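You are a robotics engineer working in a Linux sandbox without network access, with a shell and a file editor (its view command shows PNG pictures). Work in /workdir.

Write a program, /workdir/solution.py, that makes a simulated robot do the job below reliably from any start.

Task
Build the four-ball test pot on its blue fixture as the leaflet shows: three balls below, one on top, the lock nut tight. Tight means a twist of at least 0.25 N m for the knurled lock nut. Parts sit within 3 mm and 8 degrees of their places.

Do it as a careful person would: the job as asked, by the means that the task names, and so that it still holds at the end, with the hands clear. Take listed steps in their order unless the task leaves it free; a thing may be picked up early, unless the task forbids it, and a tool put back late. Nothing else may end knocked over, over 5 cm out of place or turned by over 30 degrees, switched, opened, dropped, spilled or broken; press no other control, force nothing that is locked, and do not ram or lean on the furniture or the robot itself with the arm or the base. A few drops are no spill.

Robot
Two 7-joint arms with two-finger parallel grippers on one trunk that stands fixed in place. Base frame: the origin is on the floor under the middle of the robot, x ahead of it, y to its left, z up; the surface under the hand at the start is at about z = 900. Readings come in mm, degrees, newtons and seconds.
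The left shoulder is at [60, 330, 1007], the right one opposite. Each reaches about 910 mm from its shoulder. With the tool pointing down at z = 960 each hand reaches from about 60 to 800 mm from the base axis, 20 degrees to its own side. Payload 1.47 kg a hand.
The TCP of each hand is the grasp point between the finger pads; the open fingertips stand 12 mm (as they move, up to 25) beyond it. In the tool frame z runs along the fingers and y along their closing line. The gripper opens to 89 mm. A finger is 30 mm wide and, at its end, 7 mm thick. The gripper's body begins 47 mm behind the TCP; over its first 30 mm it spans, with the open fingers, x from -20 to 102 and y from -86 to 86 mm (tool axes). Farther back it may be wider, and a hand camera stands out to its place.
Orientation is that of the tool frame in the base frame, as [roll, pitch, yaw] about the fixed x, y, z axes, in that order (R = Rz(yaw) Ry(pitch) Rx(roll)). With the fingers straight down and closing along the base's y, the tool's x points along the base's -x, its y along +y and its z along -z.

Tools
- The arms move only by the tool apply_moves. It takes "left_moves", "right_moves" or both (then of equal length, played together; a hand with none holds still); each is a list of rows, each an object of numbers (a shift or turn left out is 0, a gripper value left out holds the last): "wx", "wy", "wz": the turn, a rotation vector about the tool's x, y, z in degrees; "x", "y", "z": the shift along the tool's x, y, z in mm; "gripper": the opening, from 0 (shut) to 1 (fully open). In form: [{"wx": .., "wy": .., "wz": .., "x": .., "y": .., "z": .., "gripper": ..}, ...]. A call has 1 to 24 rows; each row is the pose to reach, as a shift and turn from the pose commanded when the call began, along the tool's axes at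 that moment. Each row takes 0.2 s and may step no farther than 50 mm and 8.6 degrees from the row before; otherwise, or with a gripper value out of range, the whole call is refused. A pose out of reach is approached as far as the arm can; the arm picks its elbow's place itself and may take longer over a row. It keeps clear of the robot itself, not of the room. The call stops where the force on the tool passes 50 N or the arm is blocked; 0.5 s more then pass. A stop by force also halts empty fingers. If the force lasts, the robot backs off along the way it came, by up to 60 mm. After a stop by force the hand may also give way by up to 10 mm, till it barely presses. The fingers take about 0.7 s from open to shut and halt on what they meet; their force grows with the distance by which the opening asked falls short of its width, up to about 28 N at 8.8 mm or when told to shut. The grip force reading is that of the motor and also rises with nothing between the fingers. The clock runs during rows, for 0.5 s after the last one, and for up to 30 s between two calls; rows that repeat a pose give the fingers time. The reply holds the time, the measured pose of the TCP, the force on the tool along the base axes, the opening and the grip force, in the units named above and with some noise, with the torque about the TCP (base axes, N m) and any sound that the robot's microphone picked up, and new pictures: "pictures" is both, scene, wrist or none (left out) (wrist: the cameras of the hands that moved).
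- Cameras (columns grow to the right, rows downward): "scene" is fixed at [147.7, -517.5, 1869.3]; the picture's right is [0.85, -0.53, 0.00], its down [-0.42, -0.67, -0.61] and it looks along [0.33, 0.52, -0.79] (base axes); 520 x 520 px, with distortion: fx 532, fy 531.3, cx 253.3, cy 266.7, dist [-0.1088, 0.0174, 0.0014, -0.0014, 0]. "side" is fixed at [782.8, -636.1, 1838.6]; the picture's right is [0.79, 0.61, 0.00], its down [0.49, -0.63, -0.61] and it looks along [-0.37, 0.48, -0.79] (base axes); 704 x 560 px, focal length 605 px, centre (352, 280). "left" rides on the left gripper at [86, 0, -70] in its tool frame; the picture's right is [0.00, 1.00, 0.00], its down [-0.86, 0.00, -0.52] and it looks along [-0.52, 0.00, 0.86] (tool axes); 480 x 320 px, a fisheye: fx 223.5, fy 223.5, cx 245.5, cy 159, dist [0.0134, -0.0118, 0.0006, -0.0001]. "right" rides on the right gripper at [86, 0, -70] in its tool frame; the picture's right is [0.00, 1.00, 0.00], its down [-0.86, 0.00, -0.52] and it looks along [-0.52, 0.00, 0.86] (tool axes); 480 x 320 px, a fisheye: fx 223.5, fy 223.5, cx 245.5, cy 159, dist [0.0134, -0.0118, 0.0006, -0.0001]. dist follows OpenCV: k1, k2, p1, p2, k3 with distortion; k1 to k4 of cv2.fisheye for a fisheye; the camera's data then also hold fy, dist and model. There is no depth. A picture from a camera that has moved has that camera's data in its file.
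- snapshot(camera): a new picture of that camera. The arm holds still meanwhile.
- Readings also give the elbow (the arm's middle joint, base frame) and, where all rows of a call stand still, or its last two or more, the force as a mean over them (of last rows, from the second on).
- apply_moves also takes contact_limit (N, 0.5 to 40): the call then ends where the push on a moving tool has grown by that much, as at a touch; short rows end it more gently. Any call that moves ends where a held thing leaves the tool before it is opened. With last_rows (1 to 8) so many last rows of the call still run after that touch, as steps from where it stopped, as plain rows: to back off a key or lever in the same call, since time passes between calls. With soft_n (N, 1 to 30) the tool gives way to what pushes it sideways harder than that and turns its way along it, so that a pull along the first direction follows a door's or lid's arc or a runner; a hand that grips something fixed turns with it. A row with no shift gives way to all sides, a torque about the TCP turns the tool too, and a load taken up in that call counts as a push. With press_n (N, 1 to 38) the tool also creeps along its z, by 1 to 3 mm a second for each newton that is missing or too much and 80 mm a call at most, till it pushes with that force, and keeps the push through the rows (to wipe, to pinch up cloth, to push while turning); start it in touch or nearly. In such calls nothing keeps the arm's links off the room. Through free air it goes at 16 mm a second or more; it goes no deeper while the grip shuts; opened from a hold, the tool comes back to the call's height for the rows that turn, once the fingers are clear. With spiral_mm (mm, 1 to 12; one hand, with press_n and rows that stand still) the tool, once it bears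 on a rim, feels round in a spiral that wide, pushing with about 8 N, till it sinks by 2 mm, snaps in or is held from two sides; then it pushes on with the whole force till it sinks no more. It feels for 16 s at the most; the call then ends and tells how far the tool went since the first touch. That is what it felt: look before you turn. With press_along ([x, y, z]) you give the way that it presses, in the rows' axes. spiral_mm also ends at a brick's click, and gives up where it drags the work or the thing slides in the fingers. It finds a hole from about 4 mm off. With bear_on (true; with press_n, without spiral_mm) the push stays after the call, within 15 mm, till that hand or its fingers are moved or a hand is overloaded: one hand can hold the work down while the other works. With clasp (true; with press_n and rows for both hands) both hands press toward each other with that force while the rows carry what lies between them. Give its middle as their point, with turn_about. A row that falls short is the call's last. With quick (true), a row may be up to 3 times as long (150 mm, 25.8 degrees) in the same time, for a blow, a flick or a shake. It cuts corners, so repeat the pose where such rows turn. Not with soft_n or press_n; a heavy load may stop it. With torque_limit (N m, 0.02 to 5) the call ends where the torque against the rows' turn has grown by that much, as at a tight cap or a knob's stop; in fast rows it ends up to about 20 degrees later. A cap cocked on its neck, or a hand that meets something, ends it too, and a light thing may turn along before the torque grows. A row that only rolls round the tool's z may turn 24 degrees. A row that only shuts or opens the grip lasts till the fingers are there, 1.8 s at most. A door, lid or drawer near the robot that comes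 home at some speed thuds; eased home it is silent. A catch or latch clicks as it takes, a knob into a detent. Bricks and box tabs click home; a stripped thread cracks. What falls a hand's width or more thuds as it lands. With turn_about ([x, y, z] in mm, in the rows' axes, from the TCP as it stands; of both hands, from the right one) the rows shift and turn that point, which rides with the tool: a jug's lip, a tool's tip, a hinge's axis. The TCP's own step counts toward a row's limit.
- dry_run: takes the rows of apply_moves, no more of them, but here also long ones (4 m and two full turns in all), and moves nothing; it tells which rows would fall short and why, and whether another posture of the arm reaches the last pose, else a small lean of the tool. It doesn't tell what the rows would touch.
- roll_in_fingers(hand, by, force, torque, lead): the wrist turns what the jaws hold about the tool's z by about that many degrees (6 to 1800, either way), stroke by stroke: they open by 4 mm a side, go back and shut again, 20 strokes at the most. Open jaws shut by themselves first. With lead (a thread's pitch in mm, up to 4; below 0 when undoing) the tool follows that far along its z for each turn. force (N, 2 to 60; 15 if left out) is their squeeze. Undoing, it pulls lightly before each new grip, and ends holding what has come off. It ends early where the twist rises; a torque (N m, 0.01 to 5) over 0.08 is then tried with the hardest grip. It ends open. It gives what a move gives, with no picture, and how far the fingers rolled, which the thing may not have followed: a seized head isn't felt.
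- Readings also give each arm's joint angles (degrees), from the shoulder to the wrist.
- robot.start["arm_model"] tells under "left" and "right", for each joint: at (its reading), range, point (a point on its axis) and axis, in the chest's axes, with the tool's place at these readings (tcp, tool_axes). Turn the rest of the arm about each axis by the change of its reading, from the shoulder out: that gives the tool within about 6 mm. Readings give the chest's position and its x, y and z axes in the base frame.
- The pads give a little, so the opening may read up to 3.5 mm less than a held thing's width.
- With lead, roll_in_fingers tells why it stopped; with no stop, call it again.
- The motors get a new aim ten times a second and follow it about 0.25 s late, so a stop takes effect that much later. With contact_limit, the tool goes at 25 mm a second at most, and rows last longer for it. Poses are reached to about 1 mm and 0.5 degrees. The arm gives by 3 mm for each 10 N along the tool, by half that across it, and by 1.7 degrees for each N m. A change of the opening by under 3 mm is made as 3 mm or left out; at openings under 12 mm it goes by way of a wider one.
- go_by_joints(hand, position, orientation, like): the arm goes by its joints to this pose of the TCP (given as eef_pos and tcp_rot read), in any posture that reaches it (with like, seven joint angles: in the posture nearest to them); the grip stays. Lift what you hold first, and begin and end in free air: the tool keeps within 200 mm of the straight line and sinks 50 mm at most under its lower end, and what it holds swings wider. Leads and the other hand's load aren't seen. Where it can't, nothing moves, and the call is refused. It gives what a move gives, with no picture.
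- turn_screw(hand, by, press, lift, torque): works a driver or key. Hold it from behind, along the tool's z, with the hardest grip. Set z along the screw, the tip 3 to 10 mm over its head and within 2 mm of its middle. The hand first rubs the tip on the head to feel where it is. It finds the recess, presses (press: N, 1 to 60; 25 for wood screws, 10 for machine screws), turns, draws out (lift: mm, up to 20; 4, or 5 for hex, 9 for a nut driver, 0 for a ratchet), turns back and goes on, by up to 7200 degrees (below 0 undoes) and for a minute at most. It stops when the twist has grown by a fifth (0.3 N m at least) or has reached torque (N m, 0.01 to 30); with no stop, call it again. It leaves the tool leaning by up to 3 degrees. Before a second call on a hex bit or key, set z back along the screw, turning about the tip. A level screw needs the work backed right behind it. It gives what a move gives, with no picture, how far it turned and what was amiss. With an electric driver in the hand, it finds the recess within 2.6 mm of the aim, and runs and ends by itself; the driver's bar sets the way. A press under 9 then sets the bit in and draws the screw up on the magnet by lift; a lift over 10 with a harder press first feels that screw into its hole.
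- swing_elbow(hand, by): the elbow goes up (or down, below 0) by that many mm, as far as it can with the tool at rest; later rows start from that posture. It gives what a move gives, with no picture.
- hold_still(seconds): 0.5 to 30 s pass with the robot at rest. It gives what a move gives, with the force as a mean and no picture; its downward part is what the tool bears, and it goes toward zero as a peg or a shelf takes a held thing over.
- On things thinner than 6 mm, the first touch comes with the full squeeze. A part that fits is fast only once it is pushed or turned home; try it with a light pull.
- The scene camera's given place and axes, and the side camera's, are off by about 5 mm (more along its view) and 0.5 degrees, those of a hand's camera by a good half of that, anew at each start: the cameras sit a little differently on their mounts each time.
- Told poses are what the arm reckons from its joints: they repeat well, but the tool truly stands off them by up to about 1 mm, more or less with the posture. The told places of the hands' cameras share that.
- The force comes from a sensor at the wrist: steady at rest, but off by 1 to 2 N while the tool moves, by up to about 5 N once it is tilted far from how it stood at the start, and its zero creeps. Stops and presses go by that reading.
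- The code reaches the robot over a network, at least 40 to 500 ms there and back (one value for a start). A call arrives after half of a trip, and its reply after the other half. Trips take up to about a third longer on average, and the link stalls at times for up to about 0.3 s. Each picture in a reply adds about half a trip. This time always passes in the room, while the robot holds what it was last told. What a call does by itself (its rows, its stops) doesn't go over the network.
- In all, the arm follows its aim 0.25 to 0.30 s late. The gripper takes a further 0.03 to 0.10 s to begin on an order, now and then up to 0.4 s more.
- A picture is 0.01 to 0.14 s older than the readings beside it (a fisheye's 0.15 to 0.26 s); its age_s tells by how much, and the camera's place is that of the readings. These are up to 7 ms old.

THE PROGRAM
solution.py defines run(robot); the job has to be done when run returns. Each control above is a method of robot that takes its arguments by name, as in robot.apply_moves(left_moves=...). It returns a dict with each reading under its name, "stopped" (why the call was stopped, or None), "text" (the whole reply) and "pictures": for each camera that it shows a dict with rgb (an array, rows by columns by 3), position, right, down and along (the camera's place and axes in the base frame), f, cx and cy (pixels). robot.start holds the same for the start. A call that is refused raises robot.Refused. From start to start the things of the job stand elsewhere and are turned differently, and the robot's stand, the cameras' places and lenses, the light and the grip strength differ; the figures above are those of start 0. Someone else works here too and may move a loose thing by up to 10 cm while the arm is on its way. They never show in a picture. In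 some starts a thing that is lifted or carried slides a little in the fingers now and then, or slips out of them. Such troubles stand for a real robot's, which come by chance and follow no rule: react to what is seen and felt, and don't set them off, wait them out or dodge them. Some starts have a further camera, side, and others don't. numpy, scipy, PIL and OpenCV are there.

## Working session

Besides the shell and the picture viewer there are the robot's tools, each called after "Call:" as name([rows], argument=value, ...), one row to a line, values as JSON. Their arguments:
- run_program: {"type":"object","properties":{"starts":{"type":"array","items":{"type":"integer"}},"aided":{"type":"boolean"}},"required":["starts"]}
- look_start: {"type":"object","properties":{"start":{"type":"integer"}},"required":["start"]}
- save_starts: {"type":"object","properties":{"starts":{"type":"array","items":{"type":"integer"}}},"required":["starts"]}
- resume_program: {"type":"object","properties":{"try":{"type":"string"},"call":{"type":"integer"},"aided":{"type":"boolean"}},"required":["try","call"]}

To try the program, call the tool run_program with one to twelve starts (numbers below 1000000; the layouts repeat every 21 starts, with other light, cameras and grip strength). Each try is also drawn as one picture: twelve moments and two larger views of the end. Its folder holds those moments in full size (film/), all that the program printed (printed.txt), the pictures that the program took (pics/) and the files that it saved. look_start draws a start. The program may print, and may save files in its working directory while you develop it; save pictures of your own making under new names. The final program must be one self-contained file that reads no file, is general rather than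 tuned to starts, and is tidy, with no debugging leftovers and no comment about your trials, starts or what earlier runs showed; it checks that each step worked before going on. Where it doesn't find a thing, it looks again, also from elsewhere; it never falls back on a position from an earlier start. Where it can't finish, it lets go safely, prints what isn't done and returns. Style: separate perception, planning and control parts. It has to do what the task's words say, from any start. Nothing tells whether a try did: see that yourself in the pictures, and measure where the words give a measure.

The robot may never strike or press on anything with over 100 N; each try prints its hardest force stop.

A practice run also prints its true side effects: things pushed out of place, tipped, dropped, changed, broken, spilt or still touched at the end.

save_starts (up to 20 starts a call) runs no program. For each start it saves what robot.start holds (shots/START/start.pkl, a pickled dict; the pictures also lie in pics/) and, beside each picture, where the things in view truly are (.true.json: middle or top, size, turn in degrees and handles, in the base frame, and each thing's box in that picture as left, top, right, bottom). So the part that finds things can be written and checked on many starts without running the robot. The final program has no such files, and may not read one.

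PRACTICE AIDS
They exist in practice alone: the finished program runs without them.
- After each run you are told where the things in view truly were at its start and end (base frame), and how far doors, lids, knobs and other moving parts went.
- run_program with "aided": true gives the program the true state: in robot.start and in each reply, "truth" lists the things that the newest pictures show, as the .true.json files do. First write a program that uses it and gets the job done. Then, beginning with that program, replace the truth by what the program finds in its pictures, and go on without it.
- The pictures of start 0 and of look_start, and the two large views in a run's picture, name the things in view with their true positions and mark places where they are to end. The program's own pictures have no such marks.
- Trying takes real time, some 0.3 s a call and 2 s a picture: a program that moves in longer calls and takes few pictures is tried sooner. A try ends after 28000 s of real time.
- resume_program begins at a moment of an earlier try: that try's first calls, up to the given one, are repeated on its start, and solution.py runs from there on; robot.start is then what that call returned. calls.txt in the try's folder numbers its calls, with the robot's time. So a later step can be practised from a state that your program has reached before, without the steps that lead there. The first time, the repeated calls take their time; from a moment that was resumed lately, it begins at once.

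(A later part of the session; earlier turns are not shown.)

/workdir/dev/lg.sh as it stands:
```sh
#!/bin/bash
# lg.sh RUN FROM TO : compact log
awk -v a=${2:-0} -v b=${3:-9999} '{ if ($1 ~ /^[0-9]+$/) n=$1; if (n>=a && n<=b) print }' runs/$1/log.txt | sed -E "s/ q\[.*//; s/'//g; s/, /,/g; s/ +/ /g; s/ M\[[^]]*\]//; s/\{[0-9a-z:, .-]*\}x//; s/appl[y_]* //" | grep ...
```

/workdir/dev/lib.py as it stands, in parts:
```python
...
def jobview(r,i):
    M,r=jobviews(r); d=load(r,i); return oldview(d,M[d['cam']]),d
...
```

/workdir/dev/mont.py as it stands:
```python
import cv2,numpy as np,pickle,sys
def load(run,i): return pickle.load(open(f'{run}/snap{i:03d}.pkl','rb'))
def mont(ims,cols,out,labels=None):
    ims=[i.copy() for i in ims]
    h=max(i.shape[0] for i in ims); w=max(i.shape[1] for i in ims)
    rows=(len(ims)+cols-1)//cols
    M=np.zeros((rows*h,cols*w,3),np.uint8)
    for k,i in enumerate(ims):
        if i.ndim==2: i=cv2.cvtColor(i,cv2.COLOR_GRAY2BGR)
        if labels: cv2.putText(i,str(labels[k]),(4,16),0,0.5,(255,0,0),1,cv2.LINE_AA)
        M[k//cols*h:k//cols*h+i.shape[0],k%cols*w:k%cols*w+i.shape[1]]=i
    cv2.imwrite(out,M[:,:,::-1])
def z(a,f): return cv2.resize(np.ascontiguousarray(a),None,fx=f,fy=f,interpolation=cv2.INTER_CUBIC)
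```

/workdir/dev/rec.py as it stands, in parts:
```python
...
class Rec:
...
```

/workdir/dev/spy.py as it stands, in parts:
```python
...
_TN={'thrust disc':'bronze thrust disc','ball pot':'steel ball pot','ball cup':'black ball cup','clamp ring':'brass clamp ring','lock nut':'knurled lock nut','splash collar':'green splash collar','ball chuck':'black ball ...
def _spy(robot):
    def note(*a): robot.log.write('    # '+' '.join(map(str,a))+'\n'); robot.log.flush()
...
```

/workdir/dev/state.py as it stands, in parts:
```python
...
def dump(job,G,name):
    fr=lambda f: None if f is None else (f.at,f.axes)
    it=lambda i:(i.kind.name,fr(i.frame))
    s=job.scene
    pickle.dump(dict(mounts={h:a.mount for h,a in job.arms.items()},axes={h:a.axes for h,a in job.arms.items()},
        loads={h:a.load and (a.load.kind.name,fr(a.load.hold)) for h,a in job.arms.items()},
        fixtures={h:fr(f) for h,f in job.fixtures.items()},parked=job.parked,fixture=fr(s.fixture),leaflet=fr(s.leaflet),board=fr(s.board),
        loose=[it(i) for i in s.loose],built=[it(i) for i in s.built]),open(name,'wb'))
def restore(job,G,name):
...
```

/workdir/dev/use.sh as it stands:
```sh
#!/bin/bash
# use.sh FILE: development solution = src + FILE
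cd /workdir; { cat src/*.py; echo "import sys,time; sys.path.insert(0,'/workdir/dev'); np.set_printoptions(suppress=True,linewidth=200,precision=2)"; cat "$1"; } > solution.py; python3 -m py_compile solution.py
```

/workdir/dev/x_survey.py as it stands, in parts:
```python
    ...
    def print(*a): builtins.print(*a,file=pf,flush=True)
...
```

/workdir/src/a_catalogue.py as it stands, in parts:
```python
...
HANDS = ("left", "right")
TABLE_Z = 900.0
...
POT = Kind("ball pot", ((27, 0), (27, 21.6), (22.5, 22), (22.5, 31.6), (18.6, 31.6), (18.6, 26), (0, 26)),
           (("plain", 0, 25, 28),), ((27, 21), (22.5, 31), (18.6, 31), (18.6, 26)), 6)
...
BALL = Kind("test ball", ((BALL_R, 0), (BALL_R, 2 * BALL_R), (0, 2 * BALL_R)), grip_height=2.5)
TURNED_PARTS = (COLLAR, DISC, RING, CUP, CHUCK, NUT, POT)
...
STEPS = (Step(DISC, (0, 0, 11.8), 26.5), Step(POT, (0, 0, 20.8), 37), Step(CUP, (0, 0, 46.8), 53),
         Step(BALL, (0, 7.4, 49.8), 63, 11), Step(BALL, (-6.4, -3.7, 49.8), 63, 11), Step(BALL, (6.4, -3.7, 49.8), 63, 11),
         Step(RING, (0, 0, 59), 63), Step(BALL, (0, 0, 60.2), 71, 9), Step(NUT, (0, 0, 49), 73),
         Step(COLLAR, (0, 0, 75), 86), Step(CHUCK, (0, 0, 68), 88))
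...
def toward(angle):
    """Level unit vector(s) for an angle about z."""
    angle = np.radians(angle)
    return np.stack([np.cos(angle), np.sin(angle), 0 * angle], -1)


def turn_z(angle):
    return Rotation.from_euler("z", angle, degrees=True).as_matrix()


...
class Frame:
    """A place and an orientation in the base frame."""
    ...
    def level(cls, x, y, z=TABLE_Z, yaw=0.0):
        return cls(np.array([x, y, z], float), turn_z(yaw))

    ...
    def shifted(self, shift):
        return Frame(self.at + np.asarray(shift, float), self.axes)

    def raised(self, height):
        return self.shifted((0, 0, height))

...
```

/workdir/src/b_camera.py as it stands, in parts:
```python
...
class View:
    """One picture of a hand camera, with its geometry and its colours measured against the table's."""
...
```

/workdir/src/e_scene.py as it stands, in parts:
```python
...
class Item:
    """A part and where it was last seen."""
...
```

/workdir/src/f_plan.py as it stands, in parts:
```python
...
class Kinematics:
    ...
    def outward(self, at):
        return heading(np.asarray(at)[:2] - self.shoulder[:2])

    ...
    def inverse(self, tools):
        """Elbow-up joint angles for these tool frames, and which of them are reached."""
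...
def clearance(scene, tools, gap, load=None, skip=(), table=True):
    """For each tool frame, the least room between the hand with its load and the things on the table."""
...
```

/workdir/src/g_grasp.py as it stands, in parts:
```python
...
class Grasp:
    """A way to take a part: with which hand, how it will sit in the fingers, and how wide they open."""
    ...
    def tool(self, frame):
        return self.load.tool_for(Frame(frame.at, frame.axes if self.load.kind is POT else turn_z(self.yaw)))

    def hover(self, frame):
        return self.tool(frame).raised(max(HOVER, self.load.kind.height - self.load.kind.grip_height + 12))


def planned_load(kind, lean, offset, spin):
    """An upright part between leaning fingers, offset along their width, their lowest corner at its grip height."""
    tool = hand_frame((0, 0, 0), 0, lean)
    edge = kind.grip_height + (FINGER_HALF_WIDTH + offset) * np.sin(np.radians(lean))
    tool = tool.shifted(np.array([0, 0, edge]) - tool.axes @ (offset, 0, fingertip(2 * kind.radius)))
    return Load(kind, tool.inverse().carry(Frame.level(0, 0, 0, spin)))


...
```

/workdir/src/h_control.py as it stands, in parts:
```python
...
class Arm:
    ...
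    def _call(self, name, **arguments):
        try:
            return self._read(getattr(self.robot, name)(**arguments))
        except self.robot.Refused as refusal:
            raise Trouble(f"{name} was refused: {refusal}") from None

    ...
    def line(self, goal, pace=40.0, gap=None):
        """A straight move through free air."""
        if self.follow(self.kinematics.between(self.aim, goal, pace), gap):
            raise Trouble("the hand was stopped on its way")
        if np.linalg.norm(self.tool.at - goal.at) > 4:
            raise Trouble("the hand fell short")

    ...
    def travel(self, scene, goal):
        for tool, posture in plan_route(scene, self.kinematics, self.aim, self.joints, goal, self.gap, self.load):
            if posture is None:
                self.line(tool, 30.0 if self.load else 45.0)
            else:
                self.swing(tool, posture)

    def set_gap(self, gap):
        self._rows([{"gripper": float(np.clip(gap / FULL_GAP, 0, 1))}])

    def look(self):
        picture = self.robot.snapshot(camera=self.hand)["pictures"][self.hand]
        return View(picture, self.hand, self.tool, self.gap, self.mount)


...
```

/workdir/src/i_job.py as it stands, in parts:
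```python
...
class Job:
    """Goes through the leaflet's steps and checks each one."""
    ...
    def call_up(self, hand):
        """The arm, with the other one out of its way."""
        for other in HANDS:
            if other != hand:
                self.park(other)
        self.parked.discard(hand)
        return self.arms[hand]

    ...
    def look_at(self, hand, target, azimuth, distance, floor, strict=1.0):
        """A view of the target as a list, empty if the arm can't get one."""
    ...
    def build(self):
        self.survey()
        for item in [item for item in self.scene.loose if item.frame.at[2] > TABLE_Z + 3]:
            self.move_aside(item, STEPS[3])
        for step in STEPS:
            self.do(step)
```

View /workdir/v/b.png

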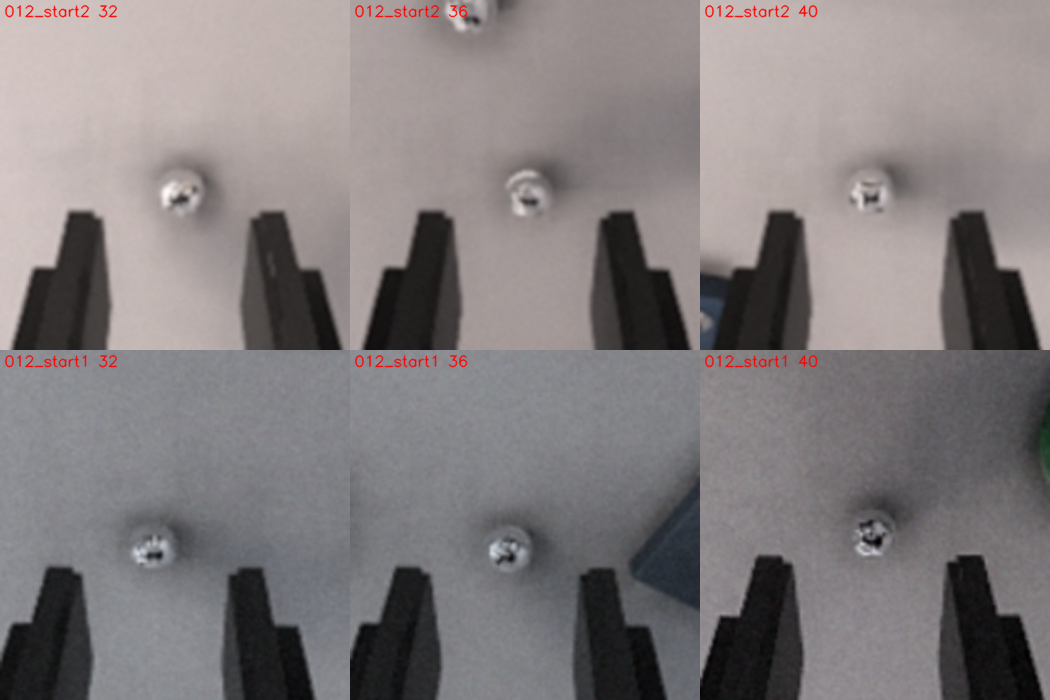

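View /workdir/runs/012_start12/film.png

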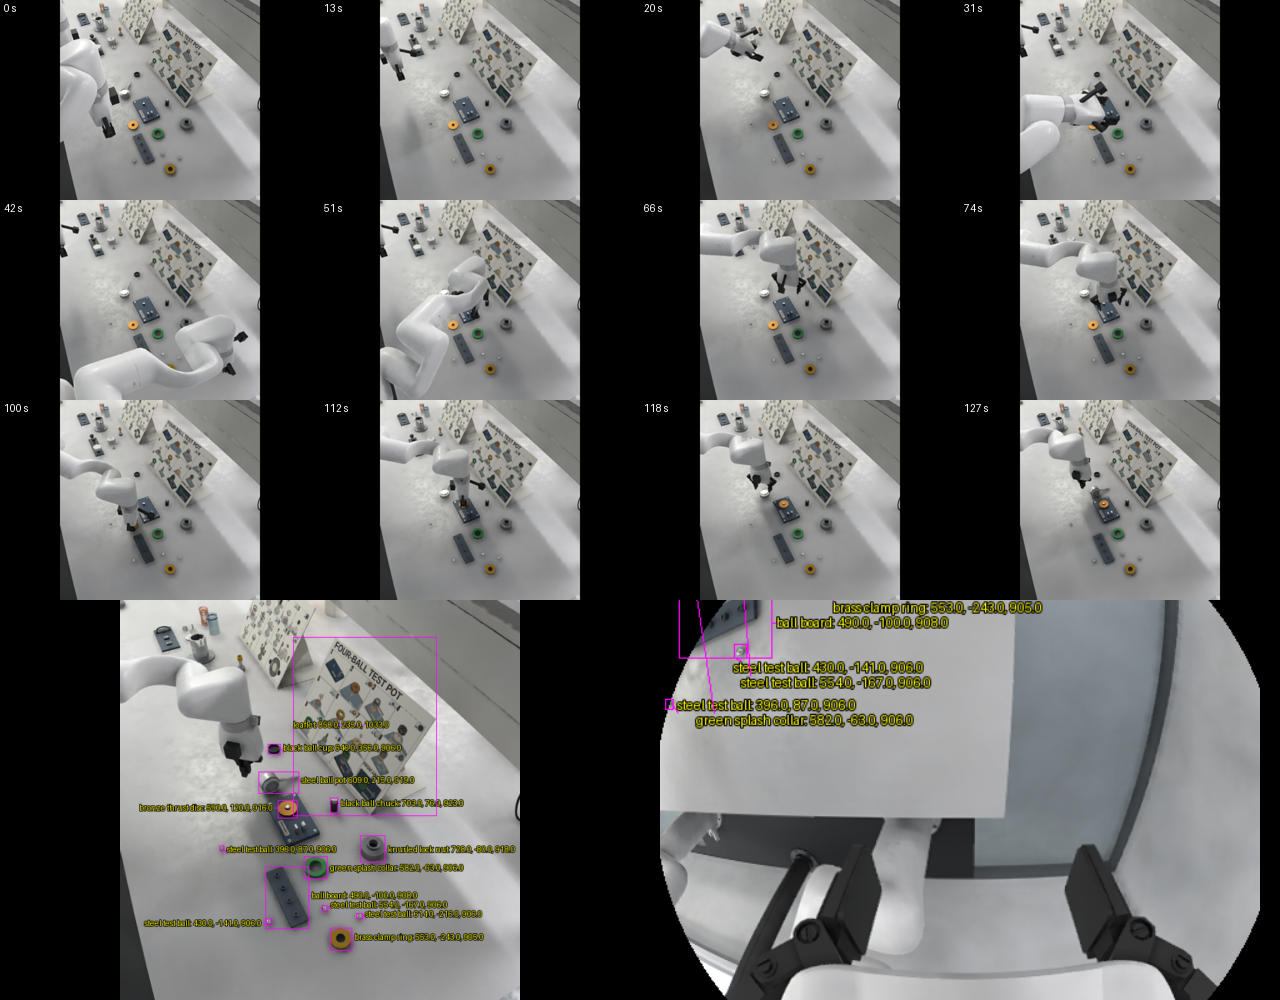

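```bash
cd /workdir; ls runs/012_start12/film runs/012_start12/pics | tail -30; cat runs/012_start12/printed.txt | tail -5; python3 - <<'EOF'
import cv2,glob
fs=sorted(glob.glob('/workdir/runs/012_start12/film/*'))
print(fs)
im=cv2.imread(fs[-1]); print(im.shape)
EOF
```

```text
033_right.json
033_right.png
035_right.json
035_right.png
037_right.json
037_right.png
040_right.json
040_right.png
042_right.json
042_right.png
045_right.json
045_right.png
049_left.json
049_left.png
051_left.json
051_left.png
054_left.json
054_left.png
058_left.json
058_left.png
063_left.json
063_left.png
068_left.json
068_left.png
072_left.json
072_left.png
079_left.json
079_left.png
084_left.json
084_left.png
trouble the hand was stopped on its way
['/workdir/runs/012_start12/film/00_0s.png', '/workdir/runs/012_start12/film/01_13s.png', '/workdir/runs/012_start12/film/02_20s.png', '/workdir/runs/012_start12/film/03_31s.png', '/workdir/runs/012_start12/film/04_42s.png', '/workdir/runs/012_start12/film/05_51s.png', '/workdir/runs/012_start12/film/06_66s.png', '/workdir/runs/012_start12/film/07_74s.png', '/workdir/runs/012_start12/film/08_100s.png', '/workdir/runs/012_start12/film/09_112s.png', '/workdir/runs/012_start12/film/10_118s.png', '/workdir/runs/012_start12/film/11_127s.png']
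(400, 640, 3)
```

```bash
cd /workdir; cat > dev/x_r.py <<'EOF'
exec(open('/workdir/dev/spy.py').read())
import state
def run(robot):
    robot=Rec(robot); note=_spy(robot)
    job=robot.job=Job(robot); state.restore(job,globals(),'/workdir/runs/012_start12/state_end.pkl')
    arm=job.arms['left']; arm.load=None
    for i in range(3):
        arm.look(); print([ (t['centre'],t['tilt'],t['yaw'],t['size']) for t in robot.last_truth if 'pot' in t['name']]); robot.hold_still(seconds=2)
    arm.set_gap(89); job.parked={'right'}
    job.look_at('left',(590,215,900),0,200,1040)
    print([ (t['centre'],t['tilt'],t['yaw']) for t in robot.last_truth if 'pot' in t['name']])
EOF
dev/use.sh dev/x_r.py; tail -3 runs/012_start12/calls.txt
```

```text
66 124.5 s apply_moves
67 124.8 s snapshot
68 126.8 s apply_moves
```

Call:
resume_program(try="012_start12", call=68, aided=true)

```text
start 12: the program crashed; ended at 127 s after 0 calls; force stops 0; side effects: none; picture: runs/013_start12/film.png
truly, at the start (base frame, mm): bronze thrust disc middle [494.0, 33.0, 904.0], turned 160.0 degrees; steel ball pot middle [547.0, 265.0, 916.0], turned 48.0 degrees; black ball cup middle [646.0, 356.0, 906.0], turned 1.0 degrees; steel test ball middle [430.0, -141.0, 906.0], turned -174.0 degrees; steel test ball middle [396.0, 87.0, 906.0], turned 163.0 degrees; steel test ball middle [554.0, -167.0, 906.0], turned 175.0 degrees; steel test ball middle [614.0, -216.0, 906.0], turned 162.0 degrees; brass clamp ring middle [553.0, -243.0, 905.0], turned 49.0 degrees; black ball chuck middle [703.0, 76.0, 923.0], turned 129.0 degrees; green splash collar middle [582.0, -63.0, 906.0], turned -25.0 degrees; knurled lock nut middle [728.0, -80.0, 918.0], turned -164.0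 degrees; ball board middle [490.0, -100.0, 908.0], turned -90.0 degrees
truly, at the end (base frame, mm): bronze thrust disc middle [590.0, 120.0, 916.0], turned 173.0 degrees; steel ball pot middle [609.0, 215.0, 919.0], turned 3.0 degrees; black ball cup middle [646.0, 356.0, 906.0], turned 1.0 degrees; steel test ball middle [430.0, -141.0, 906.0], turned -174.0 degrees; steel test ball middle [396.0, 87.0, 906.0], turned 163.0 degrees; steel test ball middle [554.0, -167.0, 906.0], turned 175.0 degrees; steel test ball middle [614.0, -216.0, 906.0], turned 162.0 degrees; brass clamp ring middle [553.0, -243.0, 905.0], turned 49.0 degrees; black ball chuck middle [703.0, 76.0, 923.0], turned 129.0 degrees; green splash collar middle [582.0, -63.0, 906.0], turned -25.0 degrees; knurled lock nut middle [728.0, -80.0, 918.0], turned -164.0 degrees; leaflet middle [858.0, 235.0, 1033.0], turned -85.0 degrees; ball board middle [490.0, -100.0, 908.0], turned -90.0 degrees; pressure gauge middle [495.0, 680.0, 930.0], turned -90.0 degrees
Traceback (most recent call last):
  File "solution.py", line 1466, in run
    job=robot.job=Job(robot); state.restore(job,globals(),'/workdir/runs/012_start12/state_end.pkl')
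                  ~~~^^^^^^^
  File "solution.py", line 1305, in __init__
    self.views = [View(robot.start["pictures"][hand], hand, arm.tool, arm.gap, arm.mount) for hand, arm in self.arms.items()]
                       ~~~~~~~~~~~~~~~~~~~~~~~^^^^^^
KeyError: 'left'
```

```bash
cd /workdir; python3 - <<'EOF'
p='/workdir/src/i_job.py'; s=open(p).read()
s=s.replace('''        self.views = [View(robot.start["pictures"][hand], hand, arm.tool, arm.gap, arm.mount) for hand, arm in self.arms.items()]
''','''        self.views = [View(picture, hand, self.arms[hand].tool, self.arms[hand].gap, self.arms[hand].mount)
                      for hand, picture in robot.start["pictures"].items() if hand in HANDS]
''')
open(p,'w').write(s)
EOF
dev/use.sh dev/x_r.py
```

```text
(no output)
```

Call:
resume_program(try="012_start12", call=68, aided=true)

```text
start 12: the program ran to its end; ended at 139 s after 9 calls; force stops 0; side effects: none; picture: runs/014_start12/film.png
truly, at the start (base frame, mm): bronze thrust disc middle [494.0, 33.0, 904.0], turned 160.0 degrees; steel ball pot middle [547.0, 265.0, 916.0], turned 48.0 degrees; black ball cup middle [646.0, 356.0, 906.0], turned 1.0 degrees; steel test ball middle [430.0, -141.0, 906.0], turned -174.0 degrees; steel test ball middle [396.0, 87.0, 906.0], turned 163.0 degrees; steel test ball middle [554.0, -167.0, 906.0], turned 175.0 degrees; steel test ball middle [614.0, -216.0, 906.0], turned 162.0 degrees; brass clamp ring middle [553.0, -243.0, 905.0], turned 49.0 degrees; black ball chuck middle [703.0, 76.0, 923.0], turned 129.0 degrees; green splash collar middle [582.0, -63.0, 906.0], turned -25.0 degrees; knurled lock nut middle [728.0, -80.0, 918.0], turned -164.0 degrees; ball board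 middle [490.0, -100.0, 908.0], turned -90.0 degrees
truly, at the end (base frame, mm): bronze thrust disc middle [590.0, 120.0, 916.0], turned 173.0 degrees; steel ball pot middle [547.0, 256.0, 916.0], turned 50.0 degrees; black ball cup middle [646.0, 356.0, 906.0], turned 1.0 degrees; steel test ball middle [430.0, -141.0, 906.0], turned -174.0 degrees; steel test ball middle [396.0, 87.0, 906.0], turned 163.0 degrees; steel test ball middle [554.0, -167.0, 906.0], turned 175.0 degrees; steel test ball middle [614.0, -216.0, 906.0], turned 162.0 degrees; brass clamp ring middle [553.0, -243.0, 905.0], turned 49.0 degrees; black ball chuck middle [703.0, 76.0, 923.0], turned 129.0 degrees; green splash collar middle [582.0, -63.0, 906.0], turned -25.0 degrees; knurled lock nut middle [728.0, -80.0, 918.0], turned -164.0 degrees; leaflet middle [858.0, 235.0, 1033.0], turned -85.0 degrees; ball board middle [490.0, -100.0, 908.0], turned -90.0 degrees
[([547.0, 264.0, 981.0], 0, 48.0, [119.0, 54.0, 32.0])]
[([547.0, 264.0, 981.0], 0, 48.0, [119.0, 54.0, 32.0])]
[([547.0, 264.0, 981.0], 0, 48.0, [119.0, 54.0, 32.0])]
[([547.0, 256.0, 916.0], 0, 50.0)]
```

```bash
cd /workdir; cat runs/014_start12/log.txt | cut -c1-250; tail -12 runs/014_start12/calls.txt; python3 - <<'EOF'
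import pickle
s=pickle.load(open('/workdir/runs/014_start12/start.pkl','rb'))
print({k:v for k,v in s.items() if k not in('pictures','arm_model','truth')})
EOF
```

```text
1 snap l #0
2 129.4 hold_ r  {'seconds': 2} > [300.2, -450.1, 1150.3] [-179.9, 0.1, -0.2] g88.7 gf0.0 F[0.0, -0.2, 0.2] M[0.03, -0.02, 0.0]   q[-25, -37, -1, 119, 0, 98, -26]
3 snap l #1
4 132.5 hold_ r  {'seconds': 2} > [300.2, -450.1, 1150.2] [-179.9, 0.1, -0.2] g88.7 gf0.1 F[0.3, -0.1, 0.3] M[0.02, 0.02, 0.0]   q[-25, -37, -1, 119, 0, 98, -26]
5 snap l #2
6 135.6 hold_ r  {'seconds': 2} > [300.2, -450.1, 1150.2] [-179.9, 0.1, -0.2] g88.7 gf0.1 F[0.1, -0.2, 0.1] M[0.03, 0.0, 0.0]   q[-25, -37, -1, 119, 0, 98, -26]
7 137.0 apply l 1x{'gripper': 1.0}  > [525.2, 238.0, 992.4] [180.0, -0.2, 48.9] g88.7 gf0.1 F[0.0, -0.2, 0.1] M[0.02, 0.01, 0.01]   q[15, 0, -4, 113, 0, 67, 60]
8 139.0 go_by l   > [551.6, 214.8, 1074.8] [179.9, -0.1, -0.1] g88.7 gf0.1 F[-0.3, -0.1, 0.3] M[0.01, -0.04, 0.0]   q[15, 5, -2, 93, 0, 82, 13]
9 snap l #3
66 124.5 s apply_moves
67 124.8 s snapshot
68 126.3 s apply_moves
69 126.5 s snapshot
70 129.4 s hold_still
71 129.6 s snapshot
72 132.5 s hold_still
73 132.7 s snapshot
74 135.6 s hold_still
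75 137.0 s apply_moves
76 139.0 s go_by_joints
77 139.2 s snapshot
{'stopped': None, 'text': "clock: 126.3\nleft_eef_pos: [525.2, 238.2, 992.0]\nleft_tcp_rot: [179.9, 0.2, 48.9]\nleft_wrist_force: [0.2, -0.2, -5.9]\nleft_moment: [0.01, 0.04, 0.0]\nleft_finger_gap: 54.1\nleft_grip_force: 19.6\nleft_joint angles: [14.8, 0.0, -3.8, 112.8, 0.3, 67.3, 59.9]\nleft_elbow: [111.9, 320.2, 1300.1]\nright_eef_pos: [300.4, -450.1, 1150.2]\nright_tcp_rot: [-179.9, 0.1, -0.2]\nright_wrist_force: [0.3, 0.1, 0.1]\nright_moment: [-0.02, 0.02, 0.0]\nright_finger_gap: 88.7\nright_grip_force: 0.1\nright_joint angles: [-25.2, -37.2, -0.9, 119.0, -0.5, 98.2, -25.7]\nright_elbow: [-62.9, -273.0, 1271.9]\nleft joints allow a turn about the tool's z of: [230.0, -110.0]\nchest position: [0.4, 0.1, 1007.0]\nchest axes: [[1.0, 0.0, -0.0002], [0.0, 1.0, -0.0001], [0.0002, 0.0001, 1.0]]", 'clock': 126.3, 'left_eef_pos': [525.2, 238.2, 992.0], 'left_tcp_rot': [179.9, 0.2, 48.9], 'left_wrist_force': [0.2, -0.2, -5.9], 'left_moment': [0.01, 0.04, 0.0], 'left_finger_gap': 54.1, 'left_grip_force': 19.6, 'left_joint angles': [14.8, 0.0, -3.8, 112.8, 0.3, 67.3, 59.9], 'left_elbow': [111.9, 320.2, 1300.1], 'right_eef_pos': [300.4, -450.1, 1150.2], 'right_tcp_rot': [-179.9, 0.1, -0.2], 'right_wrist_force': [0.3, 0.1, 0.1], 'right_moment': [-0.02, 0.02, 0.0], 'right_finger_gap': 88.7, 'right_grip_force': 0.1, 'right_joint angles': [-25.2, -37.2, -0.9, 119.0, -0.5, 98.2, -25.7], 'right_elbow': [-62.9, -273.0, 1271.9], "left joints allow a turn about the tool's z of": [230.0, -110.0], 'chest position': [0.4, 0.1, 1007.0], 'chest axes': [[1.0, 0.0, -0.0002], [0.0, 1.0, -0.0001], [0.0002, 0.0001, 1.0]]}
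```

```bash
cd /workdir; cat > dev/x_hover.py <<'EOF'
# hover pictures of every loose part (scene from truth), for testing the close-range fits
exec(open('/workdir/dev/spy.py').read())
def run(robot):
    robot=Rec(robot); job=robot.job=Job(robot); T=robot.start['truth']; K={v:k for k,v in _TN.items()}
    kinds={k.name:k for k in TURNED_PARTS+(BALL,)}; sc=job.scene
    for t in T:
        c=np.array(t['centre'],float)
        if t['name'] in K:
            k=kinds[K[t['name']]]; at=c-(0,0,round(k.height)/2)-(32.5*toward(t['yaw']) if k is POT else 0)
            sc.loose.append(Item(k,Frame(at,turn_z(t['yaw'] if k is POT else 0))))
        if t['name']=='leaflet': sc.leaflet=Frame.level(*(c-100*toward(t['yaw']+90))[:2],TABLE_Z,t['yaw'])
    print([(t['name']) for t in T])
    rng=np.random.default_rng(0)
    for it in sorted([i for i in sc.loose if i.kind is BALL],key=lambda i:i.frame.at[1]):
        hand='left' if it.frame.at[1]>0 else 'right'; arm=job.call_up(hand); kin=arm.kinematics
        for da in (-50,10,70):
            g=Grasp(hand,planned_load(BALL,0,0,0),kin.outward(it.frame.at)+da,30.7,0)
            h=g.hover(it.frame).shifted((*rng.normal(0,2,2),0))
            if not kin.inverse([h])[1][0] or clearance(sc,[h],arm.gap)[0]<8: continue
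            try:
                arm.travel(sc,h.raised(70)); arm.line(h,gap=30.7); arm.look(); arm.line(h.raised(70))
            except Trouble as t: print(t)
EOF
dev/use.sh dev/x_hover.py; python3 - <<'EOF'
import pickle
s=pickle.load(open('/workdir/runs/012_start2/start.pkl','rb'))
for t in s['truth']: print(t)
EOF
sed -n 1,30p dev/t_plan.py
```

```text
{'name': 'bronze thrust disc', 'centre': [413.0, 27.0, 904.0], 'size': [50.0, 50.0, 9.0], 'yaw': -79.0, 'tilt': 0, 'foot_top_z': [900.0, 909.0]}
{'name': 'steel ball pot', 'centre': [611.0, 223.0, 916.0], 'size': [119.0, 54.0, 32.0], 'yaw': -174.0, 'tilt': 0, 'foot_top_z': [900.0, 932.0]}
{'name': 'black ball cup', 'centre': [690.0, 32.0, 906.0], 'size': [36.0, 36.0, 12.0], 'yaw': 4.0, 'tilt': 0, 'foot_top_z': [900.0, 912.0]}
{'name': 'steel test ball', 'centre': [721.0, -427.0, 906.0], 'size': [13.0, 13.0, 13.0], 'yaw': 125.0, 'tilt': 0, 'foot_top_z': [900.0, 913.0]}
{'name': 'steel test ball', 'centre': [668.0, -432.0, 906.0], 'size': [13.0, 13.0, 13.0], 'yaw': -177.0, 'tilt': 0, 'foot_top_z': [900.0, 913.0]}
{'name': 'steel test ball', 'centre': [469.0, -28.0, 906.0], 'size': [13.0, 13.0, 13.0], 'yaw': 39.0, 'tilt': 0, 'foot_top_z': [900.0, 913.0]}
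{'name': 'steel test ball', 'centre': [681.0, -215.0, 906.0], 'size': [13.0, 13.0, 13.0], 'yaw': 89.0, 'tilt': 0, 'foot_top_z': [900.0, 913.0]}
{'name': 'brass clamp ring', 'centre': [709.0, -52.0, 905.0], 'size': [44.0, 44.0, 11.0], 'yaw': 90.0, 'tilt': 0, 'foot_top_z': [900.0, 911.0]}
{'name': 'black ball chuck', 'centre': [590.0, -269.0, 923.0], 'size': [20.0, 20.0, 46.0], 'yaw': 139.0, 'tilt': 0, 'foot_top_z': [900.0, 946.0]}
{'name': 'green splash collar', 'centre': [386.0, -153.0, 906.0], 'size': [54.0, 54.0, 12.0], 'yaw': -2.0, 'tilt': 0, 'foot_top_z': [900.0, 912.0]}
{'name': 'knurled lock nut', 'centre': [529.0, -449.0, 918.0], 'size': [58.0, 58.0, 36.0], 'yaw': -131.0, 'tilt': 0, 'foot_top_z': [900.0, 936.0]}
{'name': 'ball board', 'centre': [490.0, -300.0, 908.0], 'size': [150.0, 44.0, 16.0], 'yaw': -90.0, 'tilt': 0, 'foot_top_z': [900.0, 916.0]}
from lib import *
from t_parts import NAMES
def true_scene(s):
    th={}
    for f in glob.glob(f'shots/{s}/pics/*.true.json'):
        for t in json.load(open(f))['things']: th[(t['name'],tuple(t['centre']))]=t
    T=list(th.values()); sc=Scene(); b=[t for t in T if t['name']=='ball board'][0]
    sc.board=Frame.level(*b['centre'][:2],900,b['yaw'])
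    pin={6:(590,70),17:(590,-30)}.get(s,(b['centre'][0]+100,b['centre'][1]+220)); sc.fixture=Frame.level(*pin,900,-90)
    L=[t for t in T if t['name']=='leaflet' and t['centre'][1]<500]
    if L: sc.leaflet=Frame.level(*(np.array(L[0]['centre'][:2])-96.5*toward(L[0]['yaw']+90)[:2]),900,L[0]['yaw'])
    for t in T:
        for k in TURNED_PARTS:
            if NAMES[k.name]==t['name']: sc.loose.append(Item(k,Frame.level(*(np.array(t['centre'][:2])-(32.5*toward(t['yaw'])[:2] if k is POT else 0)),900,t['yaw'])))
        if t['name']=='steel test ball': z=t['centre'][2]; sc.loose.append(Item(BALL,Frame.level(*t['centre'][:2],900 if z<910 else 909 if z<916 else 911.4)))
    return sc
if __name__=='__main__':
  for s in map(int,sys.argv[1:]):
    sc=true_scene(s); st=pickle.load(open(f'shots/{s}/start.pkl','rb')); arms={h:Kinematics(st,h) for h in HANDS}; t0=time.time(); o=[]
    def fmt(g,it): az,l=hand_angles(g.tool(it.frame)); return f"{g.hand[0]}{l:.0f}c{g.cost:.0f}"
    def relay(it,step):
        g=plan_any_grasp(sc,arms,it)
        if not g: return 'NOGRASP'
        o=fmt(g,it); sc.loose.remove(it)
        try: f=plan_spot(sc,arms,g.hand,g.load,it.frame.at,step)
        except Trouble: return o+'NOSPOT'
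        it.frame=f; sc.loose.append(it); return o+f">({f.at[0]:.0f},{f.at[1]:.0f})"
    for it in [i for i in sc.loose if i.frame.at[2]>903]: o.append('clear '+relay(it,STEPS[3]))
    for step in STEPS:
        its=[i for i in sc.loose if i.kind is step.kind]
```

```bash
cd /workdir; cat > dev/x_job.py <<'EOF'
exec(open('/workdir/dev/spy.py').read())
import state,json,os
def run(robot):
    robot=Rec(robot); note=_spy(robot); G=globals()
    G['refit_load']=lambda view,load: load
    rel=G['relocate']
    def cheat(view,item,reach,hiders=()):
        r=rel(view,item,reach,hiders)
        if item.kind is BALL and robot.last_truth:
            for t in robot.last_truth:
                c=np.array(t['centre'],float)
                if t['name']=='steel test ball' and np.linalg.norm(c[:2]-item.frame.at[:2])<reach: return Frame(np.array([c[0],c[1],item.frame.at[2]]))
        return r
    G['relocate']=cheat
    job=robot.job=Job(robot)
    do=Job.do
    def do2(s,step):
        i=[k for k,t in enumerate(STEPS) if t is step][0]
        state.dump(s,G,f'state{i}.pkl'); note('STEP',i,step.kind.name,'after call',robot.calls); return do(s,step)
    Job.do=do2
    try:
        if robot.start['clock']>1:
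            r,i=open('/workdir/dev/resume.txt').read().split(); state.restore(job,G,f'/workdir/runs/{r}/state{i}.pkl')
            for step in STEPS[int(i):]: job.do(step)
        else: job.build()
    except Trouble as t: print('trouble',t)
    except SystemExit: print('exit')
    state.dump(job,G,'state_end.pkl')
EOF
dev/use.sh dev/x_job.py; echo 012_start2 5 > dev/resume.txt
```

```text
(no output)
```

Call:
resume_program(try="012_start2", call=124, aided=true)

```text
start 2: the program ran to its end; ended at 258 s after 62 calls; force stops 0; side effects: pot nut is still touched; picture: runs/015_start2/film.png
truly, at the start (base frame, mm): bronze thrust disc middle [413.0, 27.0, 904.0], turned -79.0 degrees; steel ball pot middle [611.0, 223.0, 916.0], turned -174.0 degrees; black ball cup middle [690.0, 32.0, 906.0], turned 4.0 degrees; steel test ball middle [721.0, -427.0, 906.0], turned 125.0 degrees; steel test ball middle [668.0, -432.0, 906.0], turned -177.0 degrees; steel test ball middle [469.0, -28.0, 906.0], turned 39.0 degrees; steel test ball middle [681.0, -215.0, 906.0], turned 89.0 degrees; brass clamp ring middle [709.0, -52.0, 905.0], turned 90.0 degrees; black ball chuck middle [590.0, -269.0, 923.0], turned 139.0 degrees; green splash collar middle [386.0, -153.0, 906.0], turned -2.0 degrees; knurled lock nut middle [529.0, -449.0, 918.0], turned -131.0 degrees; ball board middle [490.0, -300.0, 908.0], turned -90.0 degrees
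truly, at the end (base frame, mm): bronze thrust disc middle [590.0, -80.0, 916.0], turned -76.0 degrees; steel ball pot middle [590.0, -113.0, 937.0], turned -90.0 degrees; black ball cup middle [590.0, -81.0, 953.0], turned -8.0 degrees; steel test ball middle [589.0, -81.0, 968.0], turned 158.0 degrees; steel test ball middle [585.0, -75.0, 957.0], turned -141.0 degrees; steel test ball middle [596.0, -80.0, 957.0], turned 25.0 degrees; steel test ball middle [586.0, -87.0, 957.0], turned 114.0 degrees; brass clamp ring middle [589.0, -81.0, 960.0], turned 78.0 degrees; black ball chuck middle [590.0, -269.0, 923.0], turned 139.0 degrees; green splash collar middle [386.0, -153.0, 906.0], turned -2.0 degrees; knurled lock nut middle [590.0, -80.0, 968.0], turned -92.0 degrees; ball board middle [490.0, -300.0, 908.0], turned -90.0 degrees; leaflet middle [865.0, -57.0, 1033.0], turned -96.0 degrees; pressure gauge middle [495.0, 480.0, 930.0], turned -90.0 degrees; peg board middle [495.0, 550.0, 911.0], turned -90.0 degrees; steel vessel head middle [610.0, 540.0, 925.0], turned -96.0 degrees
exit
```

```bash
cd /workdir; W=200 dev/lg.sh 015_start2 10 200 | grep -v "go_by\|gripper: 0.[3-9]"; cat > dev/t_stack.py <<'EOF'
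from lib import *
r=sys.argv[1]; log=open(f'runs/{r}/log.txt').read().split('\n'); ims=[]
for k,l in enumerate(log):
    if '# stack' in l:
        n=int(log[k-1].split('#')[-1]); v,d=jobview(r,n); ims.append(zoom(d['rgb'][70:250,155:335],2))
mont(ims,4,'v/b.png')
EOF
python3 dev/t_stack.py 015_start2
```

```text
10 194.6 r 6x{x: -69.8,y: -143.33,z: -0.07,wz: -14.34} > [585.6,-86.7,1017.3] [179.8,-0.1,24.9] g12.9 gf21.7 F[0.4,0.3,-0.2] 
11 195.5 r 1x{x: 0.44,y: 0.18,z: 19.83} > [586.1,-86.8,997.0] [179.9,-0.1,24.9] g12.9 gf22.4 F[0.7,0.2,-0.4] 
13 196.8 r 3x{x: 0.03,y: -0.12,z: 8.73} {contact_limit: 3.0} > [586.3,-86.4,988.5] [179.9,0.0,24.9] g12.9 gf21.6 F[0.2,0.8,-0.5] 
14 197.8 r 1x{gripper: 0.23} > [586.3,-86.4,988.5] [179.9,-0.1,24.9] g21.3 gf0.1 F[0.1,0.7,-0.2] 
15 198.7 r 1x{z: -30.0} > [587.1,-86.2,1019.0] [179.9,-0.2,24.9] g21.3 gf0.0 F[0.6,0.6,0.3] 
 # stack disc[ 0. 0. 16.] pot[ 0. -33. 37.] cup[ 0. 0. 53.] ball[-4. 6. 57.]T23 ball[ 7. 1. 57.]T20 ball[-4. -7. 57.]T32
 # STEP 6 clamp ring after call 16
18 201.7 r 2x{x: 30.44,y: 9.42,z: 65.44} > [714.2,-48.5,955.9] [-179.8,-4.9,38.1] g21.3 gf0.0 F[-0.1,0.4,-0.3] 
 # relocate clamp ring [709.62 -53.05 900. ] -> [708.96 -52.01 900. ] yaw 0.0 true-est [ 0.04 0.01 -0.5 ] tilt 0
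21 205.7 r 10x{x: -2.13,y: -0.59,z: 29.77} {contact_limit: 3.0} > [715.0,-48.4,927.1] [-179.9,-5.0,38.1] g61.6 gf0.0 F[0.2,0.6,0.3] 
22 207.2 r 1x{gripper: 0.0} > [715.0,-48.0,926.3] [-179.9,-5.0,38.1] g43.8 gf21.8 F[0.4,0.5,0.0] 
23 208.2 r 2x{x: 1.74,z: -19.92} > [714.8,-47.9,946.8] [-179.9,-5.0,38.1] g43.8 gf21.9 F[0.5,0.1,-0.9] 
25 210.5 r 3x{x: -34.3,y: -10.7,z: -73.16} > [676.3,-64.5,1015.9] [-179.9,-5.0,38.1] g43.8 gf21.7 F[0.5,0.4,-0.5] 
26 212.5 r 3x{x: -70.74,y: -39.42,z: -6.99,wx: -1.12,wz: 12.8} > [596.2,-77.5,1016.8] [-179.8,-5.1,25.4] g43.8 gf21.4 F[0.3,0.7,-0.6] 
27 213.4 r 1x{x: -1.82,y: -0.23,z: 20.02} > [596.0,-77.5,997.2] [-179.8,-5.1,25.4] g43.8 gf21.7 F[0.5,0.2,-1.2] 
29 215.1 r 5x{x: -1.11,y: -0.14,z: 13.96} {contact_limit: 3.0} > [596.4,-77.2,983.0] [-179.8,-5.1,25.4] g43.8 gf21.4 F[0.4,0.6,-1.2] 
31 216.9 r 1x{x: 2.61,z: -29.89} > [596.2,-77.3,1012.5] [-179.8,-5.0,25.4] g56.0 gf0.1 F[0.5,0.3,-0.6] 
 # stack disc[ 0. 0. 16.] pot[ 0. -33. 37.] cup[ 0. 0. 53.] ball[-4. 6. 57.]T23 ball[ 7. 0. 57.]T24 ball[-4. -7. 57.]T31 ring[ 0. 0. 60.]T2
 # STEP 7 test ball after call 32
33 218.8 r 1x{x: 1.74,z: -19.92} > [596.2,-77.3,1032.5] [-179.8,-5.0,25.4] g56.0 gf0.1 F[0.3,0.3,-0.4] 
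35 221.4 r 2x{x: 44.66,y: -0.71,z: 75.86} > [724.8,-425.5,956.2] [-180.0,0.2,-8.2] g56.0 gf0.1 F[0.2,0.6,-0.7] 
 # relocate test ball [ 725. -426.5 900. ] -> [ 721. -426.9 900. ] yaw 0.0 true-est [ 0. -0.1 -0.5] tilt 0
38 225.2 r 10x{x: -3.55,y: 2.03,z: 29.26} {contact_limit: 3.0} > [721.6,-427.2,927.0] [-180.0,0.2,-8.2] g30.1 gf0.0 F[0.3,0.6,-0.3] 
39 226.1 r 1x{gripper: 0.0} > [721.5,-427.1,927.0] [-180.0,0.3,-8.2] g12.9 gf21.7 F[0.0,0.6,-0.2] 
40 227.1 r 2x{z: -20.0} > [721.4,-427.0,946.7] [-180.0,0.3,-8.2] g12.9 gf21.7 F[0.0,-0.2,-0.5] 
42 229.1 r 4x{x: -47.26,y: -0.07,z: -78.77} > [674.3,-420.1,1025.8] [-180.0,0.1,-8.2] g12.9 gf22.3 F[0.8,0.5,-0.7] 
43 232.1 r 12x{x: -132.39,y: -324.18,z: 0.33,wz: -33.49} > [590.9,-80.9,1026.1] [180.0,0.0,25.2] g12.9 gf21.8 F[0.2,0.1,-0.9] 
44 232.9 r 1x{x: -0.75,y: -1.04,z: 20.63} > [588.8,-79.8,1006.1] [180.0,-0.1,25.3] g12.9 gf22.4 F[0.4,0.9,0.0] 
46 234.4 r 4x{x: 0.68,y: 0.85,z: 9.43} {contact_limit: 3.0} > [589.8,-79.7,995.8] [180.0,0.0,25.3] g12.9 gf22.0 F[0.2,0.5,0.2] 
47 235.4 r 1x{gripper: 0.23} > [589.8,-79.8,995.7] [180.0,0.0,25.3] g21.3 gf0.0 F[0.3,0.4,0.1] 
48 236.9 r 1x{z: -30.0} > [589.5,-80.1,1025.4] [180.0,0.0,25.3] g21.3 gf0.0 F[0.4,0.6,0.0] 
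 # stack disc[ 0. 0. 16.] pot[ 0. -33. 37.] cup[ 0. 0. 53.] ball[ 0. 0. 68.]T3 ball[-4. 6. 57.]T23 ball[ 7. 0. 57.]T24 ball[-4. -7. 57.]T31 ring[ 0. 0. 60.]T2
 # STEP 8 lock nut after call 49
51 241.8 r 2x{x: 0.1,y: 1.03,z: 57.27} > [529.6,-451.0,968.7] [-179.9,0.2,-14.2] g21.3 gf0.2 F[0.7,0.3,0.3] 
 # relocate lock nut [ 529.44 -449.73 900. ] -> [ 529.98 -448.78 900. ] yaw 0.0 true-est [-0.98 -0.22 0. ] tilt 0
54 246.6 r 14x{x: 0.12,y: -1.91,z: 40.57} {contact_limit: 3.0} > [530.1,-449.4,927.8] [-179.8,0.2,-14.2] g76.3 gf0.2 F[0.5,0.7,-0.1] 
55 248.3 r 1x{gripper: 0.0} > [530.0,-449.0,927.7] [-179.8,0.2,-14.2] g57.7 gf21.9 F[0.3,0.8,-0.2] 
56 249.3 r 2x{z: -20.0} > [529.8,-448.7,948.1] [-179.9,0.2,-14.2] g57.7 gf22.2 F[0.5,1.0,-3.1] 
58 250.8 r 3x{z: -79.17} > [529.7,-448.8,1026.3] [-179.9,0.3,-14.2] g57.7 gf22.1 F[0.3,0.3,-3.2] 
59 254.2 r 13x{x: -32.77,y: -371.95,z: -0.97,wz: -39.54} > [589.8,-79.6,1027.7] [-179.9,0.0,25.2] g57.7 gf21.9 F[0.0,0.3,-3.1] 
60 255.1 r 1x{x: -0.31,y: 0.6,z: 20.43} > [590.3,-81.2,1007.6] [-179.9,0.0,25.2] g57.7 gf21.7 F[0.5,0.4,-3.2] 
62 258.3 r 12x{x: -0.08,y: -1.06,z: 33.83} {contact_limit: 3.0} > [590.0,-80.0,977.1] [-179.9,-0.1,25.2] g57.7 gf21.7 F[0.6,0.9,-2.0] stopped in row 12 (right hand): the force on the tool changed by a
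```

View /workdir/v/b.png

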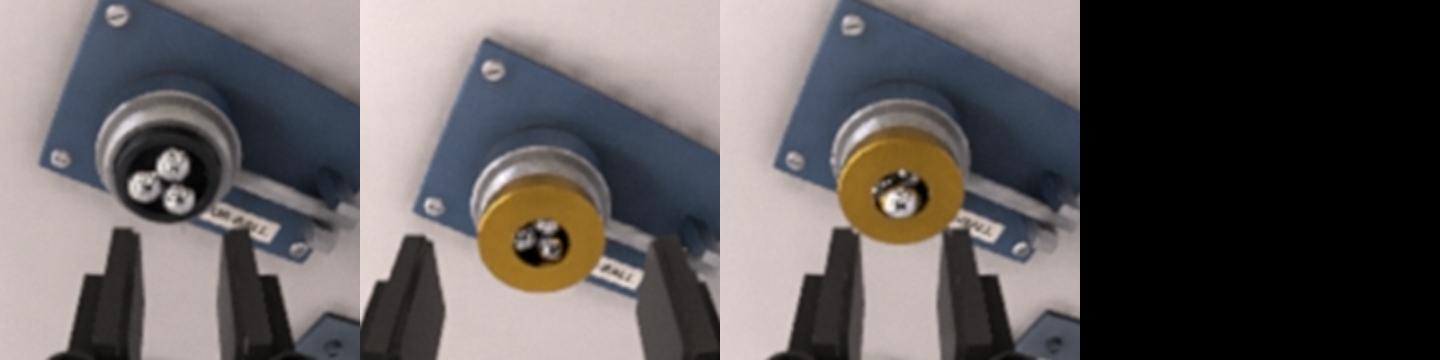

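```bash
cd /workdir; tail -2 runs/015_start2/calls.txt; cat > dev/x_r.py <<'EOF'
exec(open('/workdir/dev/spy.py').read())
import state
def run(robot):
    robot=Rec(robot); note=_spy(robot)
    job=robot.job=Job(robot); state.restore(job,globals(),'/workdir/runs/015_start2/state_end.pkl')
    arm=job.arms['right']
    def show(r):
        arm.look(); print(arm.tool.at,arm.tool.yaw,arm.gap,arm.force,arm.moment,[ (t['centre'],t['tilt'],t['yaw']) for t in robot.last_truth if 'nut' in t['name'] or 'ring' in t['name']])
        if r: print('   ',r['stopped'],{k:v for k,v in r.items() if k not in('text','stopped','clock','truth','pictures') and not k.startswith(('left','right','chest'))}, r['clock'])
    show(None)
    for i in range(6):
        r=arm._call('roll_in_fingers',hand='right',by=360,force=30,torque=0.4,lead=1.5); show(r)
        if i==0: print(r['text'].split('\n')[-3:], r['text'].split('\n')[0])
EOF
dev/use.sh dev/x_r.py
```

```text
185 255.2 s snapshot
186 258.3 s apply_moves
```

Call:
resume_program(try="015_start2", call=186, aided=true)

```text
start 2: the program ran to its end; ended at 405 s after 13 calls; force stops 0; side effects: none; picture: runs/016_start2/film.png
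truly, at the start (base frame, mm): bronze thrust disc middle [413.0, 27.0, 904.0], turned -79.0 degrees; steel ball pot middle [611.0, 223.0, 916.0], turned -174.0 degrees; black ball cup middle [690.0, 32.0, 906.0], turned 4.0 degrees; steel test ball middle [721.0, -427.0, 906.0], turned 125.0 degrees; steel test ball middle [668.0, -432.0, 906.0], turned -177.0 degrees; steel test ball middle [469.0, -28.0, 906.0], turned 39.0 degrees; steel test ball middle [681.0, -215.0, 906.0], turned 89.0 degrees; brass clamp ring middle [709.0, -52.0, 905.0], turned 90.0 degrees; black ball chuck middle [590.0, -269.0, 923.0], turned 139.0 degrees; green splash collar middle [386.0, -153.0, 906.0], turned -2.0 degrees; knurled lock nut middle [529.0, -449.0, 918.0], turned -131.0 degrees; ball board middle [490.0, -300.0, 908.0], turned -90.0 degrees
truly, at the end (base frame, mm): bronze thrust disc middle [590.0, -80.0, 916.0], turned -77.0 degrees; steel ball pot middle [590.0, -113.0, 937.0], turned -89.0 degrees; black ball cup middle [590.0, -80.0, 953.0], turned -8.0 degrees; steel test ball middle [589.0, -80.0, 968.0], turned 156.0 degrees; steel test ball middle [586.0, -74.0, 957.0], turned -146.0 degrees; steel test ball middle [596.0, -81.0, 957.0], turned 22.0 degrees; steel test ball middle [586.0, -86.0, 957.0], turned 111.0 degrees; brass clamp ring middle [589.0, -80.0, 960.0], turned 73.0 degrees; black ball chuck middle [590.0, -269.0, 923.0], turned 139.0 degrees; green splash collar middle [386.0, -153.0, 906.0], turned -2.0 degrees; knurled lock nut middle [590.0, -80.0, 962.0], turned -94.0 degrees; ball board middle [490.0, -300.0, 908.0], turned -90.0 degrees; leaflet middle [865.0, -57.0, 1033.0], turned -96.0 degrees; pressure gauge middle [495.0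, 480.0, 930.0], turned -90.0 degrees; copper gasket middle [495.0, 538.0, 917.0], turned -90.0 degrees; peg board middle [495.0, 550.0, 911.0], turned -90.0 degrees
[590.  -79.8 977.2] 25.199999999999996 57.7 [ 0.6  0.9 -2. ] [-0.06  0.04  0.  ] [([589.0, -81.0, 960.0], 1, 78.0), ([590.0, -80.0, 968.0], 0, -92.0)]
[590.  -80.  975.7] 25.0 72.4 [ 0.4  0.5 -0.2] [-0.07  0.05 -0.01] [([590.0, -81.0, 960.0], 1, 77.0), ([590.0, -80.0, 966.0], 0, -92.0)]
    None {'fingers rolled': 360.0, 'strokes': 4} 286.5
['chest axes: [[1.0, 0.0, 0.0], [0.0, 1.0, 0.0], [0.0, 0.0, 1.0]]', 'fingers rolled: 360.0', 'strokes: 4'] clock: 286.5
[590.3 -79.9 974.9] 24.999999999999996 72.4 [ 0.2  0.6 -0.2] [-0.09  0.03 -0.01] [([590.0, -81.0, 960.0], 1, 77.0), ([590.0, -80.0, 965.0], 0, -92.0)]
    None {'fingers rolled': 360.0, 'strokes': 4} 315.1
[590.2 -80.4 974. ] 24.8 72.4 [ 0.6  0.5 -0.1] [-0.06  0.08  0.  ] [([590.0, -81.0, 960.0], 1, 77.0), ([590.0, -80.0, 963.0], 0, -93.0)]
    None {'fingers rolled': 360.0, 'strokes': 4} 344.2
[591.3 -79.8 974.9] 25.999999999999996 72.8 [ 0.2  0.7 -0.2] [-0.08  0.03 -0.01] [([589.0, -81.0, 960.0], 0, 73.0), ([590.0, -80.0, 962.0], 0, -88.0)]
    the twist at the wrist rose to the torque asked for {'fingers rolled': 340.0, 'strokes': 5} 380.4
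[591.2 -79.6 975.2] 7.800000000000002 72.8 [ 0.3  0.4 -0.6] [-0.05  0.04 -0.02] [([590.0, -80.0, 960.0], 0, 73.0), ([590.0, -80.0, 962.0], 0, -93.0)]
    the twist at the wrist rose to the torque asked for {'fingers rolled': 10.0, 'strokes': 2} 393.0
[591.1 -79.9 974.9] 1.9 71.8 [0.1 0.6 0.1] [-0.08  0.02 -0.01] [([589.0, -80.0, 960.0], 0, 73.0), ([590.0, -80.0, 962.0], 0, -94.0)]
    the twist at the wrist rose to the torque asked for {'fingers rolled': 2.0, 'strokes': 2} 404.9
```

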